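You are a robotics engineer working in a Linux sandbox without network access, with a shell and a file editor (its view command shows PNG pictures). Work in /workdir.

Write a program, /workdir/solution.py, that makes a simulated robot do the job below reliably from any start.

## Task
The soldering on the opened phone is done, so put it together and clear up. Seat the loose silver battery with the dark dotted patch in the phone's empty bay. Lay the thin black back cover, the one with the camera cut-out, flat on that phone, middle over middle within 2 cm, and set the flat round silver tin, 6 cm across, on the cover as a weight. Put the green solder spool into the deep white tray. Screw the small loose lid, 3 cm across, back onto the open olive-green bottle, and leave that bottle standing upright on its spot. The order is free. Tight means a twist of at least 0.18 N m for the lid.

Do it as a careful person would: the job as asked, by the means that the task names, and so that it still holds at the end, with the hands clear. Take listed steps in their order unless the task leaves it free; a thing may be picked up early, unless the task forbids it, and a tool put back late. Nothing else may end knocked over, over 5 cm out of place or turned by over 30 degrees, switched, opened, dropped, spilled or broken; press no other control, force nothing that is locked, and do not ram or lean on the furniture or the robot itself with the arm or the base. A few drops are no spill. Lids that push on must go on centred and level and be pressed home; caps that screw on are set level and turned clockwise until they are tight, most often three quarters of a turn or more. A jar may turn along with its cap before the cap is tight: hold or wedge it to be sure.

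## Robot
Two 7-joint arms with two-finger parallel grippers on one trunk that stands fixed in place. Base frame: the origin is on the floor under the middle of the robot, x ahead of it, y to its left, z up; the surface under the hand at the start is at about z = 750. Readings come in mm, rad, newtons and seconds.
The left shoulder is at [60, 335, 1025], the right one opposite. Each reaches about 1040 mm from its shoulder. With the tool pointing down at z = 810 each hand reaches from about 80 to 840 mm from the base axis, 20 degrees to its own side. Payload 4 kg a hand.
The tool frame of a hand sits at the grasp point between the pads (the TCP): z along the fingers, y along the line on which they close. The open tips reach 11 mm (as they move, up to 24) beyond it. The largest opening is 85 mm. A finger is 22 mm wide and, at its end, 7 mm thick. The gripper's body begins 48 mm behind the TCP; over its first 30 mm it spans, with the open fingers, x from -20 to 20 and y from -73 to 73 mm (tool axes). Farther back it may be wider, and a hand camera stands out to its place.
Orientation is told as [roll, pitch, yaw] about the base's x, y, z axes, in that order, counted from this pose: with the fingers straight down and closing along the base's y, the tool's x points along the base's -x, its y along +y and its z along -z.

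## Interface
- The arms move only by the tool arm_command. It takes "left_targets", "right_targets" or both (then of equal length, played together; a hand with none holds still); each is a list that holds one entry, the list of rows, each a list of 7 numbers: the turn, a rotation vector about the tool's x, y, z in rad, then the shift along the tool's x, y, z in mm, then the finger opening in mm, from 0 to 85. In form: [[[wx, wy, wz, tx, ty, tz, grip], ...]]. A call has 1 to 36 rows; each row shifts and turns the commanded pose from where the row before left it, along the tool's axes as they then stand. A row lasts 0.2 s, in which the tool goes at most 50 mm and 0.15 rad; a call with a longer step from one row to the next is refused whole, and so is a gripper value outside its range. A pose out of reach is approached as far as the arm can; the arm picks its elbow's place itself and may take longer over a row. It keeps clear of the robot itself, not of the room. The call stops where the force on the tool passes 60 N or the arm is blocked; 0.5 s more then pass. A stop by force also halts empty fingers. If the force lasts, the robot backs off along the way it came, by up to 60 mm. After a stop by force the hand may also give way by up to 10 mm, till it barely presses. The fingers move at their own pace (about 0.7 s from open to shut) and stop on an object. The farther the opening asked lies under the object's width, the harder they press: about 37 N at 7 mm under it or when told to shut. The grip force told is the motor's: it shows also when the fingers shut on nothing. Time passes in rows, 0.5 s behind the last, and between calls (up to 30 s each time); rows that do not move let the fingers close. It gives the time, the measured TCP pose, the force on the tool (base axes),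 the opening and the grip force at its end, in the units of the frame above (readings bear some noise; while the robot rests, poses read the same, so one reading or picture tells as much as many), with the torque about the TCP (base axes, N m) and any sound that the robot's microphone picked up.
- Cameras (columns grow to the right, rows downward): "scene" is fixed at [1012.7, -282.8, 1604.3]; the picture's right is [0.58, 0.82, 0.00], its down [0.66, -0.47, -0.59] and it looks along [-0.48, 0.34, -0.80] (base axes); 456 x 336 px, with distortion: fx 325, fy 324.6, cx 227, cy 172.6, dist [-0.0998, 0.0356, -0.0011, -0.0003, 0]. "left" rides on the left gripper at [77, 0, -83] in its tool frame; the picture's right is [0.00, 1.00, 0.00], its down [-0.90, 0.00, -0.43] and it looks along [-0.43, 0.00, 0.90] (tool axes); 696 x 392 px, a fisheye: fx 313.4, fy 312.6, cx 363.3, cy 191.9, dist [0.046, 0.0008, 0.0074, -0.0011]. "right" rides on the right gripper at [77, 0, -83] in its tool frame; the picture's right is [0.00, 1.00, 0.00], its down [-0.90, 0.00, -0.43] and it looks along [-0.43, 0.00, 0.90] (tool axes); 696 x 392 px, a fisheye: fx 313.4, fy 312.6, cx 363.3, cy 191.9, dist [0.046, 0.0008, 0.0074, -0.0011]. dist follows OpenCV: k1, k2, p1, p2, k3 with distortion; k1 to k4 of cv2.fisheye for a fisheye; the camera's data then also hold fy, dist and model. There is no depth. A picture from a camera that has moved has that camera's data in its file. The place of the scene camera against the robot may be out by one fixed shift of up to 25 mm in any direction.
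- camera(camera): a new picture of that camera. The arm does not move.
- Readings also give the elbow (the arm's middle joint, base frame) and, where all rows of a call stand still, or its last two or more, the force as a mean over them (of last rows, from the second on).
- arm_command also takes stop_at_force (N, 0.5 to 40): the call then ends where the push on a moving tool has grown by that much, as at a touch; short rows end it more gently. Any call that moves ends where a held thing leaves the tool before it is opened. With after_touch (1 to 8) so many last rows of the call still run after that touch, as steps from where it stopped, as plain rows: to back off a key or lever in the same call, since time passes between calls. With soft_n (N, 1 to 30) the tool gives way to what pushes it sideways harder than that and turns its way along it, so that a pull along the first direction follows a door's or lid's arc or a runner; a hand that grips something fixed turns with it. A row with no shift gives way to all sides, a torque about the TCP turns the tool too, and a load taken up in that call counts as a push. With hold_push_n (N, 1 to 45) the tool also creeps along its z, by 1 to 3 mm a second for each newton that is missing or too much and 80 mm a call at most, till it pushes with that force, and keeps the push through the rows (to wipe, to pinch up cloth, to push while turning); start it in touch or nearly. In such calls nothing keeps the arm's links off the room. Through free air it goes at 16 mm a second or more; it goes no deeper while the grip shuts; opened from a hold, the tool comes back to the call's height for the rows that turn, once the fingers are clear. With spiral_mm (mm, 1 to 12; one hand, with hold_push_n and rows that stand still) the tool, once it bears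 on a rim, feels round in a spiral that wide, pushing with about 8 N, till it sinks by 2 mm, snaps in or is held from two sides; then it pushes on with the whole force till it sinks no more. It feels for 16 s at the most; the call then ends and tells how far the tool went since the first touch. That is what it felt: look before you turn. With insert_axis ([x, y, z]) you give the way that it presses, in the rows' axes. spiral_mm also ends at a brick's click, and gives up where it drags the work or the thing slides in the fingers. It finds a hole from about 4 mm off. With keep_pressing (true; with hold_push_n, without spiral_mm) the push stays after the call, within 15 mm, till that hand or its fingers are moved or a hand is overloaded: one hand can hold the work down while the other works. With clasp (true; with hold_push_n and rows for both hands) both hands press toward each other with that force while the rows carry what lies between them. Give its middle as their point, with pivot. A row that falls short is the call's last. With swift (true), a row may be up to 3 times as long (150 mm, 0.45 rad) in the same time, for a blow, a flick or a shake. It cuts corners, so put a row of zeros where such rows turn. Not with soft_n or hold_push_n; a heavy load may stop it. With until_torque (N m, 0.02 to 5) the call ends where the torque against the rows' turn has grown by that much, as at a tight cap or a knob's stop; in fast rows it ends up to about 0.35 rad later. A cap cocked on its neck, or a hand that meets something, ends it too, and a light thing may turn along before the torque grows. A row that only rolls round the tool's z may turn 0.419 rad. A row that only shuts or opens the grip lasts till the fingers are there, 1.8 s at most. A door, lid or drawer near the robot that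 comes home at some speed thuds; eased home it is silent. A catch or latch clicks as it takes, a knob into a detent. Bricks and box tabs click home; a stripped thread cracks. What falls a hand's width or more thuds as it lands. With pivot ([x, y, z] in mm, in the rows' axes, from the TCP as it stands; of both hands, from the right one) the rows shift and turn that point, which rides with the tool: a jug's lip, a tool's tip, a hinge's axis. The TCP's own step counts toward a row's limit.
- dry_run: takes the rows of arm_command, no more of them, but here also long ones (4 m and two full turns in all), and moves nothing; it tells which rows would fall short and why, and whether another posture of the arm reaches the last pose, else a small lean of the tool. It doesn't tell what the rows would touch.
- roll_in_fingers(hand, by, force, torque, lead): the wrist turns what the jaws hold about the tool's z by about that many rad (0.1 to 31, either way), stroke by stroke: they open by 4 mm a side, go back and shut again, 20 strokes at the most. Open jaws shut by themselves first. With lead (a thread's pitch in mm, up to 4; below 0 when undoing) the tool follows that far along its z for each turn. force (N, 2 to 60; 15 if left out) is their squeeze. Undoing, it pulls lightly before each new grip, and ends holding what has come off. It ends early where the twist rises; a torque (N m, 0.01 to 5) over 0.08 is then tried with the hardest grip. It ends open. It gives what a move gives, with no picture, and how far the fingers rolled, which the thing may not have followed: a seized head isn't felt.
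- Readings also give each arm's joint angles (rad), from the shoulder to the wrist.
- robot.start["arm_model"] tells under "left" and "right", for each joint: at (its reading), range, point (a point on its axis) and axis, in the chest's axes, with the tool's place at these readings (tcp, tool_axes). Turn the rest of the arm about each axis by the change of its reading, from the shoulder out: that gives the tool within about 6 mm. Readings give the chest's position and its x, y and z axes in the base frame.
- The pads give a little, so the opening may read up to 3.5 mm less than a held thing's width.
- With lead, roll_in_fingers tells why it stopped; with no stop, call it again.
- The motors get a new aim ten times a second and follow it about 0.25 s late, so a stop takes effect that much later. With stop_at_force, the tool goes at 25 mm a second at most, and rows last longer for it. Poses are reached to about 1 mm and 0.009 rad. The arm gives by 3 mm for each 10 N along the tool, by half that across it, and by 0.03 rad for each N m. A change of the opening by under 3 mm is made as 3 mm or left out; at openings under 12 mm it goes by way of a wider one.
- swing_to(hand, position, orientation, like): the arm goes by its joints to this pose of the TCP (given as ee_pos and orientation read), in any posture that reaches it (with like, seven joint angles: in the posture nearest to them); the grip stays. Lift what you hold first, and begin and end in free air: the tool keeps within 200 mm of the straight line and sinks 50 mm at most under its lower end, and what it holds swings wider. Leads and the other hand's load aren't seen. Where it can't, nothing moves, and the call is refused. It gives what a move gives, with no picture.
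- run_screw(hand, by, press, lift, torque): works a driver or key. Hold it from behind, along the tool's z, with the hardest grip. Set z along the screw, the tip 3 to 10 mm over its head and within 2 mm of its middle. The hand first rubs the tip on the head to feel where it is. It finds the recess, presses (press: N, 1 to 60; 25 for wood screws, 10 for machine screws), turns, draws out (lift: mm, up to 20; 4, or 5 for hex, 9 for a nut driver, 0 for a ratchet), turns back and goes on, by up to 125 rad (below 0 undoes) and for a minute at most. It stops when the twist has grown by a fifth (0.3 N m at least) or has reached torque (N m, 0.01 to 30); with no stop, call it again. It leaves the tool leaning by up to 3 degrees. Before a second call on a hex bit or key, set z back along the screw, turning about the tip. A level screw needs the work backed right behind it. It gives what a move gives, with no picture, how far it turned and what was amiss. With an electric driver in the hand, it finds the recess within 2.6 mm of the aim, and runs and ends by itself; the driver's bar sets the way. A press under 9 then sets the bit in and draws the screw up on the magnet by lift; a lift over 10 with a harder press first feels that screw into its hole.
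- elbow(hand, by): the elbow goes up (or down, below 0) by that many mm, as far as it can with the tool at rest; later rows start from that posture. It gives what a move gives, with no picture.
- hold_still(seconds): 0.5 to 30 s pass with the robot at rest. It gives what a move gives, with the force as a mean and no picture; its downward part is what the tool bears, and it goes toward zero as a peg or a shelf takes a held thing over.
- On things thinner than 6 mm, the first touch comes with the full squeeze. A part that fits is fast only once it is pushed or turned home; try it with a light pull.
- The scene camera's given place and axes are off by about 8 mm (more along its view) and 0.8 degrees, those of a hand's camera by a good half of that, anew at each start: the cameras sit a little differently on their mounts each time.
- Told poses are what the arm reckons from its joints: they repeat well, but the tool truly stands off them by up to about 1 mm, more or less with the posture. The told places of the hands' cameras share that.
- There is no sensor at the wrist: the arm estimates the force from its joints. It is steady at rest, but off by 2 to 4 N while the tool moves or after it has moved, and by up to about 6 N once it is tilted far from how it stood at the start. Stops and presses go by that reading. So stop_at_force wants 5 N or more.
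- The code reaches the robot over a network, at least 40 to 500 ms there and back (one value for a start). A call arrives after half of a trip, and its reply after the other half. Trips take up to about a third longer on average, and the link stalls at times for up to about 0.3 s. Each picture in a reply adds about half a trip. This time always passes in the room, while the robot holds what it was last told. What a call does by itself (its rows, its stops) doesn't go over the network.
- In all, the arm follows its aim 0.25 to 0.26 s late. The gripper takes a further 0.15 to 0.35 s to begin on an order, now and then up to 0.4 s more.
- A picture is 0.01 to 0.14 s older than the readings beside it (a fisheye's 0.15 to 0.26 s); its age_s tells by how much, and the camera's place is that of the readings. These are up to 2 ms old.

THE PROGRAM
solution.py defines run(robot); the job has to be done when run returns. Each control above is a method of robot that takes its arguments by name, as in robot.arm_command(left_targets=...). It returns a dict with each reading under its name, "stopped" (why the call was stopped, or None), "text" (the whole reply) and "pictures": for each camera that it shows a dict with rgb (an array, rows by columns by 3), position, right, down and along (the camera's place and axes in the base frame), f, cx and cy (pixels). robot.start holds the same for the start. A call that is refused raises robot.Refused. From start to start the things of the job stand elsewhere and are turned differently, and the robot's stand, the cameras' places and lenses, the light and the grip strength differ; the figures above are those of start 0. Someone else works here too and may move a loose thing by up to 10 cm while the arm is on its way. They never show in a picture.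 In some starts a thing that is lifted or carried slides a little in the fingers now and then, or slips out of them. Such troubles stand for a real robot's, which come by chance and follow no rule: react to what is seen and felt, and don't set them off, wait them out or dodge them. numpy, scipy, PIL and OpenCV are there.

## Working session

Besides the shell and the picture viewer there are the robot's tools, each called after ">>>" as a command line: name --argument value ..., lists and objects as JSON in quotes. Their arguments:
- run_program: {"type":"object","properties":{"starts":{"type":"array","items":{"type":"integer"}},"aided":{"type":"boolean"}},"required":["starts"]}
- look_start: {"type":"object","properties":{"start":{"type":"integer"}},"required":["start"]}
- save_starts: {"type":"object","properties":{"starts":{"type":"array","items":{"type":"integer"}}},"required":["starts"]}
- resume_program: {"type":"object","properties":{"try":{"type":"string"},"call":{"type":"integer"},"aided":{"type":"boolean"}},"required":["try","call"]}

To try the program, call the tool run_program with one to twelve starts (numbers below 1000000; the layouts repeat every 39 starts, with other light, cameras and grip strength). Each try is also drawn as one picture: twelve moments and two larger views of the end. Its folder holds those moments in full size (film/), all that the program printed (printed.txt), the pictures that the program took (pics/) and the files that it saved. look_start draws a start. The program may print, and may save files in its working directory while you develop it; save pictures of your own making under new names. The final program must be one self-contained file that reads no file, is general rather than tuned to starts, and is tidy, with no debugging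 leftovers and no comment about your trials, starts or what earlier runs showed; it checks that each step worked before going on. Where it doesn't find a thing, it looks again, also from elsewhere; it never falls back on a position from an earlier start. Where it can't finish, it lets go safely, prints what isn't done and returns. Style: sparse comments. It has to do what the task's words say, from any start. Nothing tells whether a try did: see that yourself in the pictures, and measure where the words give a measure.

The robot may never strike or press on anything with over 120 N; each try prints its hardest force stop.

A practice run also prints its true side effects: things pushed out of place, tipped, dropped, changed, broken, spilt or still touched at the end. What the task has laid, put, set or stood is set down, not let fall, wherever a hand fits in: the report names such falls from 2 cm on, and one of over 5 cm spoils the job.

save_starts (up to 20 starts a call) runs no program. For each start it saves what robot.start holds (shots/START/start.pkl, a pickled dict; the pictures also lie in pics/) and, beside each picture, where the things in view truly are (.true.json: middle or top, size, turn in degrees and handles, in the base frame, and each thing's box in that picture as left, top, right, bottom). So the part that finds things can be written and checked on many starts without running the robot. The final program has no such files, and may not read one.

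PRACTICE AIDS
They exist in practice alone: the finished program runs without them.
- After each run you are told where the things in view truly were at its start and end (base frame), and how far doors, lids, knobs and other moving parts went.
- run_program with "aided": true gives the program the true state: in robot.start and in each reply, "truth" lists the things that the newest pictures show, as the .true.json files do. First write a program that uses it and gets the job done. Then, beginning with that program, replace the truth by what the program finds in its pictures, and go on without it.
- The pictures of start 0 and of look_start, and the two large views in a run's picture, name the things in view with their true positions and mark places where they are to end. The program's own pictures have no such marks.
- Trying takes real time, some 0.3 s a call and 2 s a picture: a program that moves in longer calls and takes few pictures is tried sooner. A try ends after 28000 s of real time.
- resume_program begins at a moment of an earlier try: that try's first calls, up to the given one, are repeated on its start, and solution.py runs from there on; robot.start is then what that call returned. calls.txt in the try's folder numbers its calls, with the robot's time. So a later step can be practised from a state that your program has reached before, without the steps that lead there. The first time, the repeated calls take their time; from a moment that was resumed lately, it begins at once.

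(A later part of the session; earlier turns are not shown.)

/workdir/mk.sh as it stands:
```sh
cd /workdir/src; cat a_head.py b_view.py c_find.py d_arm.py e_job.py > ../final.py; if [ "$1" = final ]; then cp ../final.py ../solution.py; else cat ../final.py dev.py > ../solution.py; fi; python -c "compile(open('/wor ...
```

```bash
cd /workdir && sed -n '331,$p' src/e_job.py; cat src/dev.py; cat tr.sh; cat fin.py
```

```text
        if missed or (shape.period and shape.name in self.homes):
            thing, slack = self.feel_over(shape, thing, heading), 0.5
        slant, slope = thing.lean @ unit(heading), thing.lean @ unit(heading - np.pi / 2)
        angles = heading, tilt + slope, slant * (abs(slant) > 0.1) + np.copysign(0.07, slant) * (0, 1, -1)[missed % 3]
        out = np.copysign(shape.edges[:, 0].max() - 22, slope) * ((missed + (abs(slope) > 0.05)) % 2)
        top, rise = thing.z + out * slope, grasp.spare + tip_depth(grasp.width, tilt)
        xy = thing.xy + out * unit(heading) + (rise - shape.height) * tipped(thing.lean)[:2, 2]
        ground, depth = top - shape.height, tip_depth(arm.gap, tilt)
        if shape is self.bottle:
            self.close_in(arm, at(xy, ground + rise), angles)
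            self.grip(shape, thing, tilt, top)
            return self.check_hold()
        arm.go(at(xy, top + depth + 30), angles=angles, step=20)
        felt = arm.touch(xy, ground + depth, angles) - depth
        blocked = felt > ground + grasp.limit
        if not blocked:
            for level in sorted({max(felt, ground - slack), max(felt, ground - slack - 3.5)}, reverse=True):
                arm.go(at(xy, level + rise), angles=angles)
                if self.grip(shape, thing, tilt, max(top, felt + shape.height - slack), -out):
                    return
                arm.set_grip(grasp.wide)
        self.hold = None
        self.draw_back(85)
        self.misses[shape.name].append(Miss(thing, heading, not shape.period))
        if shape.period and (blocked or missed > 1):
            self.make_room(thing, grasp.width / 2 + 19, heading)
        self.search(shape, thing.xy)
        raise Trouble(f"the fingers did not get round the {shape.name}")

    def carry(self, xy, heading):
        arm, grasp = self.left, GRASPS[self.hold.shape.name]
        level = TABLE + grasp.lift + self.hold.shape.height + self.hold.depth
        arm.go(at(arm.pos, level), step=15)
        self.check_hold()
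        way = self.route(at(xy, level), heading, TABLE + grasp.lift)
        arm.go(*way, angles=(heading, self.hold.tilt), step=grasp.pace, pause=True)
        self.check_hold()

    def carry_round(self, xy, heading):
        """Carry a small load round the open case under the cover, out of which it could hardly be got back."""
        cover = self.homes.get("cover") or self.known.get("cover")
        near, far = sorted((self.left.pos[:2], xy), key=lambda point: point[0])
        if cover and near[0] < cover.xy[0] - 60 and near[1] < cover.xy[1] + 70 < far[1]:
            self.carry((near[0], cover.xy[1] + 130), heading)
        self.carry(xy, heading)

    def look_past(self):
        """A view without the load; where that sits in the fingers is noted."""
        arm, (shape, yaw, _, depth, ahead), view = self.left, self.hold, self.snap()
        load = Find(arm.pos[:2] + ahead * unit(arm.heading), arm.heading + yaw, arm.pos[2] - depth)
        if shape.period:
            seen = locate(shape, [view], load.xy, (14, 14), load.z)
            if seen.score > 0.6 and abs(wrap(seen.yaw - load.yaw)) < 0.1:
                load, ahead = seen, (seen.xy - arm.pos[:2]) @ unit(arm.heading)
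                self.hold = self.hold._replace(yaw=seen.yaw - arm.heading, ahead=ahead)
        outline = spread(shape.edges[:, :2] + 3 * unit(shape.edges[:, 2]).T, load.xy, load.yaw)
        view.hide(np.vstack([raised(outline, load.z - drop) for drop in (0, shape.height)]))
        return view

    def set_down(self, goal):
        """Lower the load till it rests, open and draw back; gives the height of the tips at the touch."""
        arm, (shape, _, tilt, depth, ahead) = self.left, self.hold
        grasp, heading = GRASPS[shape.name], self.heading_for(goal) if shape.period else arm.heading
        xy = goal.xy - ahead * unit(heading)
        arm.go(at(xy, min(arm.pos[2], goal.z + depth + 30)), angles=(heading, tilt), step=20)
        level = arm.touch(xy, goal.z + depth, (heading, tilt))
        self.check_hold()
        sure = abs(level - depth - goal.z) < 5
        self.known[shape.name], self.hold = goal._replace(z=level - depth, score=float(sure)), None
        arm.set_grip(min(grasp.width + 8, grasp.wide))
        self.draw_back(grasp.wide)
        return level - tip_depth(grasp.width, tilt)

    def draw_back(self, gap):
        arm = self.left
        arm.go(arm.pos + 14 * UP, arm.pos - 70 * arm.axes[:, 2], step=20)
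        arm.go(arm.pos, grip=gap, pause=True)

    def check_place(self, shape, half=14):
        """Where the thing is that the hand has just left; a doubtful height is measured anew."""
        left = self.known[shape.name]
        return left.score and self.confirm(shape, self.snap(), left, half) or self.search(shape, left.xy)

    def probe(self, xy, z, heading):
        """The height of the surface at `xy`, felt with the fingers nearly shut."""
        arm, depth = self.left, tip_depth(20)
        above = at(xy, z + depth + 30)
        arm.go(at(arm.pos, max(arm.pos[2], above[2])), above, angles=(heading, 0.0), grip=20, step=20)
        return arm.touch(xy, z + depth) - depth

    def make_room(self, thing, distance, heading):
        """Draw a flat thing away from the side on which the ground is higher."""
        sides = [distance * unit(heading + turn) for turn in rad([90, -90])]
        lower = min(sides, key=lambda side: self.probe(thing.xy + side, thing.z, heading))
        self.nudge(thing, thing._replace(xy=thing.xy + 0.4 * lower))

    def nudge(self, thing, goal, rub=0):
        """Press on a flat thing and draw it to `goal`, rubbing it round by `rub` there; gives the height of its top."""
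        arm, depth = self.left, tip_depth(20)
        heading = min((thing.yaw, thing.yaw + np.pi), key=lambda h: abs(wrap(h - arm.heading)))
        if apart(arm.pos, thing.xy) > 30 or arm.pos[2] > HIGH:
            self.fly(at(thing.xy, thing.z + 70), heading, 0.0, 20)
        level = self.probe(thing.xy, thing.z, heading) + depth - 4
        arm.go(at(thing.xy, level), at(goal.xy, level), angles=(heading + wrap(goal.yaw - thing.yaw),), step=2,
               stop_at_force=40)
        if rub:
            star = [goal.xy + rub * out * unit(goal.yaw + angle) for angle in rad([0, 90, 180, 270]) for out in (1, 0)]
            arm.go(*[at(xy, level) for xy in star], step=2.1)
        top = self.probe(goal.xy, goal.z - 2, arm.heading)
        self.draw_back(85)
        return top

    def let_go(self):
        """After trouble: put the load back, free both hands and find what was lost."""
        arm, hold = self.left, self.hold
        with contextlib.suppress(Trouble):
            self.release_bottle()
        if self.holding():
            try:
                home = self.homes[hold.shape.name]
                self.carry(home.xy, self.heading_for(home))
                self.set_down(home)
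                return
            except Trouble:
                if self.holding():
                    arm.touch(arm.pos, TABLE + hold.shape.height + hold.depth)
        self.hold = None
        arm.set_grip(min(85, max(arm.gap + 10, GRASPS[hold.shape.name].wide if hold else 0)))
        if arm.pos[2] < HIGH:
            self.draw_back(85)
        if hold:
            self.search(hold.shape, arm.pos[:2])

    # The steps

    def in_tray(self, spool):
        tray = self.where(TRAY)
        return (abs(spread((spool.xy - tray.xy)[None], (0, 0), -tray.yaw)) < (80, 36)).all() and spool.z < tray.z + 6

    def stow_spool(self):
        tray = self.where(TRAY)
        if self.in_tray(self.where(SPOOL)):
            return
        goal = Find(tray.xy, 0.0, TABLE + 3 + SPOOL.height)
        self.pick(SPOOL, goal)
        for _ in range(3):
            heading = self.heading_for(goal)
            self.carry(goal.xy - 70 * unit(heading), heading)
            view = self.look_past()
            tray = self.confirm(TRAY, view, tray, 120)
            if not tray:
                self.known.pop("tray")
                raise Trouble("the tray is not where it was")
            goal, moved = goal._replace(xy=tray.xy), apart(goal.xy, tray.xy)
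            if moved < 15:
                break
        self.carry(goal.xy, heading)
        self.set_down(goal)
        self.check_place(TRAY, 30)
        if not self.in_tray(self.check_place(SPOOL, 25)):
            raise Trouble("the spool does not stand in the tray")

    def inspect_phone(self):
        def pose_for(phone):
            heading = min((phone.yaw, phone.yaw + np.pi), key=lambda h: abs(wrap(h - bearing(phone.xy))))
            return at(phone.xy, phone.z), heading, 0.0

        keep = len(self.shots) <= len(SURVEY)
        phone = self.visit(PHONE, pose_for, 85, keep)[0]
        return keep and self.confirm(PHONE, self.recalibrate()[-1], phone) or phone

    def lay(self, shape, goal):
        self.pick(shape, goal)
        heading = self.heading_for(goal)
        self.carry_round(goal.xy - self.hold.ahead * unit(heading), heading)
        self.look_past()
        return self.set_down(goal)

    def seat_battery(self):
        phone, top = self.inspect_phone(), np.inf
        bay = Find(phone.xy + BAY * unit(phone.yaw), phone.yaw, phone.z)
        if not aligned(self.where(BATTERY), bay.xy, bay.yaw, 25, 0.3):
            self.rim = np.clip(self.lay(BATTERY, bay._replace(z=phone.z + 4)), phone.z - 1, phone.z + 2)
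        elif self.rim is None:
            self.rim = self.probe(phone.xy - 72 * unit(phone.yaw), phone.z, self.left.heading)
            phone = self.inspect_phone()
        for _ in range(5):
            view = self.snap()
            phone = self.confirm(PHONE, view, phone) or self.search(PHONE, phone.xy)
            bay = Find(phone.xy + BAY * unit(phone.yaw), phone.yaw, phone.z)
            battery = self.confirm(BATTERY, view, bay, 30) or self.search(BATTERY, bay.xy)
            if not aligned(battery, bay.xy, bay.yaw, 25, 0.3):
                raise Trouble("the battery is not at the bay")
            if top < self.rim + 1 and aligned(battery, bay.xy, bay.yaw, 2, 0.04):
                return
            top = self.nudge(battery, bay, rub=4)
        raise Trouble("the battery does not sink into the bay")

    def lay_cover(self):
        phone, cover = self.known["phone"], self.where(COVER)
        goal = Find(phone.xy, phone.yaw, phone.z + COVER.height)
        if not aligned(cover, goal.xy, goal.yaw, 30, 0.5):
            self.lay(COVER, goal)
            cover = self.check_place(COVER, 30)
        for _ in range(3):
            if aligned(cover, goal.xy, goal.yaw, 8, 0.12):
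                return
            if not aligned(cover, goal.xy, goal.yaw, 30, 0.5):
                break
            self.nudge(cover, goal)
            cover = self.check_place(COVER, 30)
        raise Trouble("the cover is not squarely on the phone")

    def weigh_cover(self):
        self.lay_cover()
        phone, cover = self.known["phone"], self.known["cover"]
        goal = Find(cover.xy, 0.0, cover.z + TIN.height)
        self.pick(TIN, goal)
        heading = self.heading_for(goal)
        self.carry(goal.xy - 45 * unit(heading), heading)
        cover = self.confirm(COVER, self.look_past(), cover, 30)
        if not cover or not aligned(cover, phone.xy, phone.yaw, 12, 0.2):
            self.known.pop("cover")
            raise Trouble("the cover has shifted")
        self.carry(goal.xy, heading)
        self.set_down(goal)
        if apart(self.check_place(TIN).xy, goal.xy) > 14:
            raise Trouble("the tin is not on the cover")

    def work_spot(self):
        """The plainest patch of the table that both hands reach well."""
        untidy = untidiness(self.look_round(np.array([630, 220])), 45)
        places = grid((630, 220), (170, 140), 2, TABLE).reshape(-1, 3)
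        places = places[workable(places)]
        return places[np.argmin(untidy(places) + 0.0001 * np.linalg.norm(places[:, :2] - (640, 210), axis=1)), :2]

    def move_bottle(self, xy):
        goal = Find(xy, 0.0, self.bottle.top)
        self.pick(self.bottle, goal)
        self.carry(xy, self.heading_for(goal))
        self.set_down(goal)
        if apart(self.check_place(self.bottle).xy, xy) > 12:
            raise Trouble("the bottle does not stand where it was set")

    def beside_bottle(self, distance):
        """A place and heading from which the left hand faces the bottle across the right hand's way."""
        xy = self.known["bottle"].xy
        heading = bearing(xy, "right") - np.pi / 2
        return xy - distance * unit(heading), heading

    def over_bottle(self):
        """The bottle's top as seen from straight above."""
        def pose_for(top):
            xy, heading = self.beside_bottle(55)
            return at(xy, top.z - 20), heading, 0.0

        return self.visit(self.bottle, pose_for, 50)[0]

    def fetch_bottle(self):
        if not (workable(self.where(self.bottle).xy) and workable(self.over_bottle().xy)):
            self.move_bottle(self.work_spot())

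    def steady_bottle(self):
        """Take hold of the bottle with the right hand, while the left one watches; gives the bottle's top."""
        left, right, top = self.left, self.right, self.known["bottle"]
        angles = bearing(top.xy, "right"), rad(72)
        axis = frame(*angles)[:, 2]
        point = at(top.xy, TABLE + 52) - 9 * axis
        right.swing(point - 100 * axis + 130 * UP, *angles)
        right.go(point - 70 * axis, angles=angles, grip=85)
        left.go(at(self.beside_bottle(55)[0], left.aim[2]), step=30, pause=True)
        self.close_in(right, point, angles)
        right.set_grip(30)
        top = self.confirm(self.bottle, self.snap(), top)
        if not top or not right.spans(GRASPS["bottle"].width):
            raise Trouble("the right hand did not get hold of the bottle")
        left.go(at(top.xy, left.aim[2]), angles=(angles[0] + SWEEP,))
        return top

    def release_bottle(self):
        left, right = self.left, self.right
        if right.pos[2] > HIGH + 100:
            return
        if not self.holding():
            left.set_grip(max(left.gap + 4, 50))
        try:
            left.go(at(left.pos, HIGH + 10), step=15)
            left.go(at(self.beside_bottle(150)[0], HIGH + 10))
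        finally:
            right.set_grip(85)
            back = right.aim - 75 * right.axes[:, 2]
            right.go(back, back + 130 * UP, step=25)
            self.park_right()

    def turn_lid_over(self):
        """Pass the lid from hand to hand, which turns it over, and set it down where it first lay."""
        left, right, home, grasp = self.left, self.right, self.homes["lid"], GRASPS["lid"]
        self.pick(LID, home)
        across, reach = np.array([0, 1, 0]), tip_depth(grasp.width) - LID.height / 2
        giving, taking = (rad(-90), rad(90) + self.hold.tilt, rad(15)), rad([90, 90, 75])
        left.go(at(left.pos, HIGH), step=20)
        for _ in range(2):
            left.go([600, 200, 1150], angles=giving, step=20, pause=True)
        middle = left.pos - (LID.height / 2 + self.hold.depth) * across
        right.set_grip(grasp.wide)
        try:
            right.swing(middle - 100 * across, *taking, like=[0.2, 0.8, -0.1, 1.4, -1.7, 1.3, 0.85])
            self.check_hold()
            right.go(middle - reach * across, angles=taking, step=5, pause=True, stop_at_force=8)
            right.set_grip(grasp.shut)
            if not right.spans(grasp.width):
                right.set_grip(grasp.wide)
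                raise Trouble("the right hand did not get hold of the lid")
            left.set_grip(grasp.wide)
            self.hold, self.known["lid"], self.lid_misfits = None, home, False
        finally:
            left.go(left.aim + 150 * across, angles=giving, step=20)
            right.swing(at(home.xy, HIGH + 40), bearing(home.xy, "right"), 0.0)
            if right.spans(grasp.width):
                right.go(at(home.xy, home.z + 45), step=20)
                right.touch(home.xy, home.z + reach - LID.height / 2)
                right.set_grip(grasp.wide)
                right.go(at(home.xy, HIGH + 40), step=25)
            self.park_right()
            left.go(at(left.pos, HIGH + 60), angles=(0.0, 0.0), step=20)

    def start_lid(self):
        """With the right hand on the bottle, set the lid down onto the start of the thread."""
        arm, bottle, home = self.left, self.known["bottle"], self.homes.get("lid")
        # A lid that has slipped may lie aslant: lay it on level ground first.
        if home and apart(self.where(LID).xy, home.xy) > 12:
            self.lay(LID, home)
            self.check_place(LID)
        self.pick(LID, bottle)
        xy, heading = self.beside_bottle(150)
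        self.carry_round(bottle.xy - 130 * unit(bearing(bottle.xy)), heading)
        arm.go(at(arm.aim, HIGH - 30), at(xy, HIGH), step=30)
        mouth = self.steady_bottle()
        rim = mouth.z + LID.height + self.hold.depth
        for shift in ((0, 0), (3, 0), (-3, 0), (0, 3), (0, -3)):
            arm.go(at(mouth.xy + shift, rim + 12), step=20)
            self.check_hold()
            sunk = max(arm.touch(mouth.xy + shift, rim - 3) - 2.5, rim - 3.3)
            for feel in ({}, {"spiral_mm": 5}):
                if not feel or arm.pos[2] > sunk:
                    arm.send([STILL] * 5, hold_push_n=10, **feel)
            self.check_hold()
            if arm.pos[2] < sunk or arm.send(arm.rows([arm.pos + 14 * UP], 2.0), stop_at_force=10) and self.holding():
                self.hold, self.bottle, self.turned = None, CAPPED, 0.0
                self.known["bottle"] = mouth._replace(z=mouth.z + 3.5)
                return
        self.lid_misfits = True
        raise Trouble("the lid does not find the thread")

    def close_bottle(self):
        arm = self.left
        if self.lid_misfits:
            self.turn_lid_over()
        self.fetch_bottle()
        if self.bottle is BOTTLE:
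            self.start_lid()
        else:
            xy, heading = self.beside_bottle(150)
            self.fly(at(xy, HIGH), heading, 0.0, 46)
            self.steady_bottle()
        top = self.known["bottle"]
        for _ in range(9):
            if arm.gap > 40:
                arm.go(at(top.xy, top.z + 15), angles=(bearing(top.xy, "right") + SWEEP, 0.0), grip=46, step=10)
            stopped = arm.call("roll_in_fingers", hand="left", by=2 * SWEEP, force=20, torque=0.3, lead=3) or ""
            self.turned += arm.readings["fingers rolled"]
            stuck = "torque asked for" in stopped and arm.readings["fingers rolled"] < 0.2
            if arm.gap < 25 or (stuck and self.turned < 2.5):
                break
            if stuck:
                self.release_bottle()
                return
        raise Trouble("the lid does not come tight")

    def return_bottle(self):
        home = self.homes.get("bottle")
        if home and apart(self.where(self.bottle).xy, home.xy) > 12:
            self.move_bottle(home.xy)

    def attempt(self, step):
        patience = 12
        while patience > 0:
            try:
                step()
                return True
            except (Trouble, self.robot.Refused) as trouble:
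                print(f"{step.__name__}: {trouble}")
                patience -= 5 if isinstance(trouble, Missing) else 1
                with contextlib.suppress(Trouble, self.robot.Refused):
                    self.let_go()
        return False

    def chain(self, *steps):
        """Do steps that build on each other; gives what is left undone."""
        for index, (step, _) in enumerate(steps):
            if not self.attempt(step):
                return [aim for _, aim in steps[index:]]
        return []


def run(robot):
    job = Job(robot)
    if not job.attempt(job.prepare):
        print("Nothing is done: the table could not be surveyed.")
        return
    undone = job.chain((job.stow_spool, "spool into the tray"))
    undone += job.chain((job.seat_battery, "battery into its bay"), (job.lay_cover, "cover onto the phone"),
                        (job.weigh_cover, "tin onto the cover"))
    undone += job.chain((job.close_bottle, "lid tight on the bottle"))
    undone += job.chain((job.return_bottle, "bottle back on its spot"))
    with contextlib.suppress(Trouble, robot.Refused):
        job.left.go(at(job.left.pos, HIGH + 30))
    print("Not done: " + "; ".join(undone) if undone else "All done.")


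import pickle as _pk, traceback as _tb, sys as _sys
_real_run = run
_NAMES={'battery':'phone battery','phone':'opened phone','cover':'back cover','lid':'lid','tin':'alcohol pad tin','spool':'solder spool','bottle':'flux bottle','tray':'white tray'}
_TRACE=[]
def _note(*a): _TRACE.append(' '.join(str(x) for x in a))
class Spy:
    def __init__(s,rb): s.rb=rb; s.start=rb.start; s.Refused=rb.Refused; s.log=[('start',{},rb.start)]; s.truth={}; s.t=0; s.upd(rb.start)
    def upd(s,r):
        s.t=r.get('t',s.t)
        for t in r.get('truth',[]):
            if not (t['name']=='lid' and t['centre'][0]>900): s.truth[t['name']]=t
    def __getattr__(s,n):
        f=getattr(s.rb,n)
        def g(**k):
            r=f(**k); s.log.append((n,k,r)); s.upd(r)
            fr=_sys._getframe(1); names=[]
            while fr:
                if fr.f_code.co_name not in('call','send','g','attempt','chain','run','<module>','_run_code','_run_module_as_main'): names.append(fr.f_code.co_name)
                fr=fr.f_back
                if len(names)>3: break
            if n=='camera': _note(len(s.log)-1,'  pic',names[1:3])
            else:
                h=k.get('hand') or ('left' if 'left_targets' in k else 'right')
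                _note(len(s.log)-1,'t%.0f'%s.t,h[0],'<'.join(names[:3]),r[h+'_ee_pos'],'F',r[h+'_wrist_force'],'g',r[h+'_finger_gap'],'q',np.round(r[h+'_joint angles'],1).tolist() if n!='arm_command' else '',(r['stopped'] or '')[:70],r.get('fingers rolled',''),r.get('strokes',''),*['SOUND '+str(b) for a,b in r.items() if 'sound' in a or 'heard' in a or 'micro' in a])
            return r
        return g
_SPY=[None]
_locate=locate
_settle=settle
def settle(shape,views,f): return _rep(shape,views,_settle(shape,views,f),'SET')
def locate(shape,views,*a,**k): return _rep(shape,views,_locate(shape,views,*a,**k),'LOC')
def _rep(shape,views,f,tag):
    t=_SPY[0].truth.get(_NAMES[shape.name]); e=''
    if t: c=t.get('top',t.get('centre')); e='err %s %.1f ztrue %s tilt %s'%(np.round(f.xy-c[:2],1),np.degrees(wrap(f.yaw-rad(t.get('yaw',0)))) if shape.period else 0,t.get('foot_top_z'),t.get('tilt'))
    _note('     '+tag,shape.name,len(views),'%.2f'%f.score,np.round(f.xy,1),'%.1f z%.1f'%(np.degrees(f.yaw),f.z),np.round(np.degrees(f.lean)) if f.lean.any() else '',e,'LOW' if f.score<shape.enough+.05 else '')
    return f
_Job=Job
class Job(_Job):
    def __init__(s,rb): super().__init__(rb); _SPY.append(s)
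    def attempt(s,step): _note('=====',step.__name__); return super().attempt(step)
    def let_go(s): _note('!!!!! let_go',_sys.exc_info()[1]); return super().let_go()
def run(robot):
    rb=_SPY[0]=Spy(robot)
    try: _real_run(rb)
    except Exception: _tb.print_exc()
    print('t',rb.t)
    _pk.dump(rb.log,open('log.pkl','wb')); open('trace.txt','w').write('\n'.join(_TRACE))
    j=_SPY[-1]; _pk.dump((j.mount,j.white),open('cal.pkl','wb'))
# usage: tr.sh RUN from-step [to-step]
awk -v a="===== $2" -v b="===== $3" 'index($0,a)==1{f=1} length(b)>6&&index($0,b)==1{f=0} f{print}' runs/$1/trace.txt | grep -v "go<fly\|draw_back\|pic \[\|LOC [a-z]* [26]\|LOC phone\|go<pick\|go<touch\|go<probe\|set_grip<let_go\|set_grip<pick" | awk '/SET/{c++; if(c%3!=1) next} {print}' | sed 's/ q  stopped in row [0-9]* (left hand): the force on the tool.*/ T/; s/ q  *$//; s/the left arm did not get there//; s/(left hand)//' | cut -c1-130
import pickle,glob,sys,numpy as np
for d in sys.argv[1:]:
    try: L=pickle.load(open(d+'/log.pkl','rb'))
    except Exception: continue
    T={}; snap=[]
    for i,(n,k,r) in enumerate(L):
        for t in r.get('truth',[]):
            if t['name']=='lid' and t['centre'][2]>850: continue
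            T[t['name']]={**T.get(t['name'],{}),**t}
        if r.get('heard'): snap.append(r['heard'])
    try:
        p,c,b,t=(T[n] for n in('opened phone','back cover','phone battery','alcohol pad tin'))
        y=np.radians(p['yaw']); R=np.array([[np.cos(y),np.sin(y)],[-np.sin(y),np.cos(y)]])
        rel=lambda o:np.round(R@(np.array(o['centre'][:2])-p['centre'][:2]),1).tolist()
        print(d[5:],snap,'cover',rel(c),c['yaw']-p['yaw'],c['foot_top_z'],'batt',rel(b),b['yaw']-p['yaw'],b['foot_top_z'],b['tilt'],'phone',p['foot_top_z'],'tin',rel(t),t['foot_top_z'])
    except KeyError as e: print(d,'missing',e)
```

```bash
cd /workdir && sh mk.sh && mkdir -p src_041 && cp src/*.py src_041/ && du -sh runs && df -h . | tail -1 && free -m
```

```text
1306 ../final.py
7.4G	runs
/dev/vda        252G  8.9G   73G  11% /
               total        used        free      shared  buff/cache   available
Mem:            3984         338        3578          13         300        3646
Swap:              0           0           0
```

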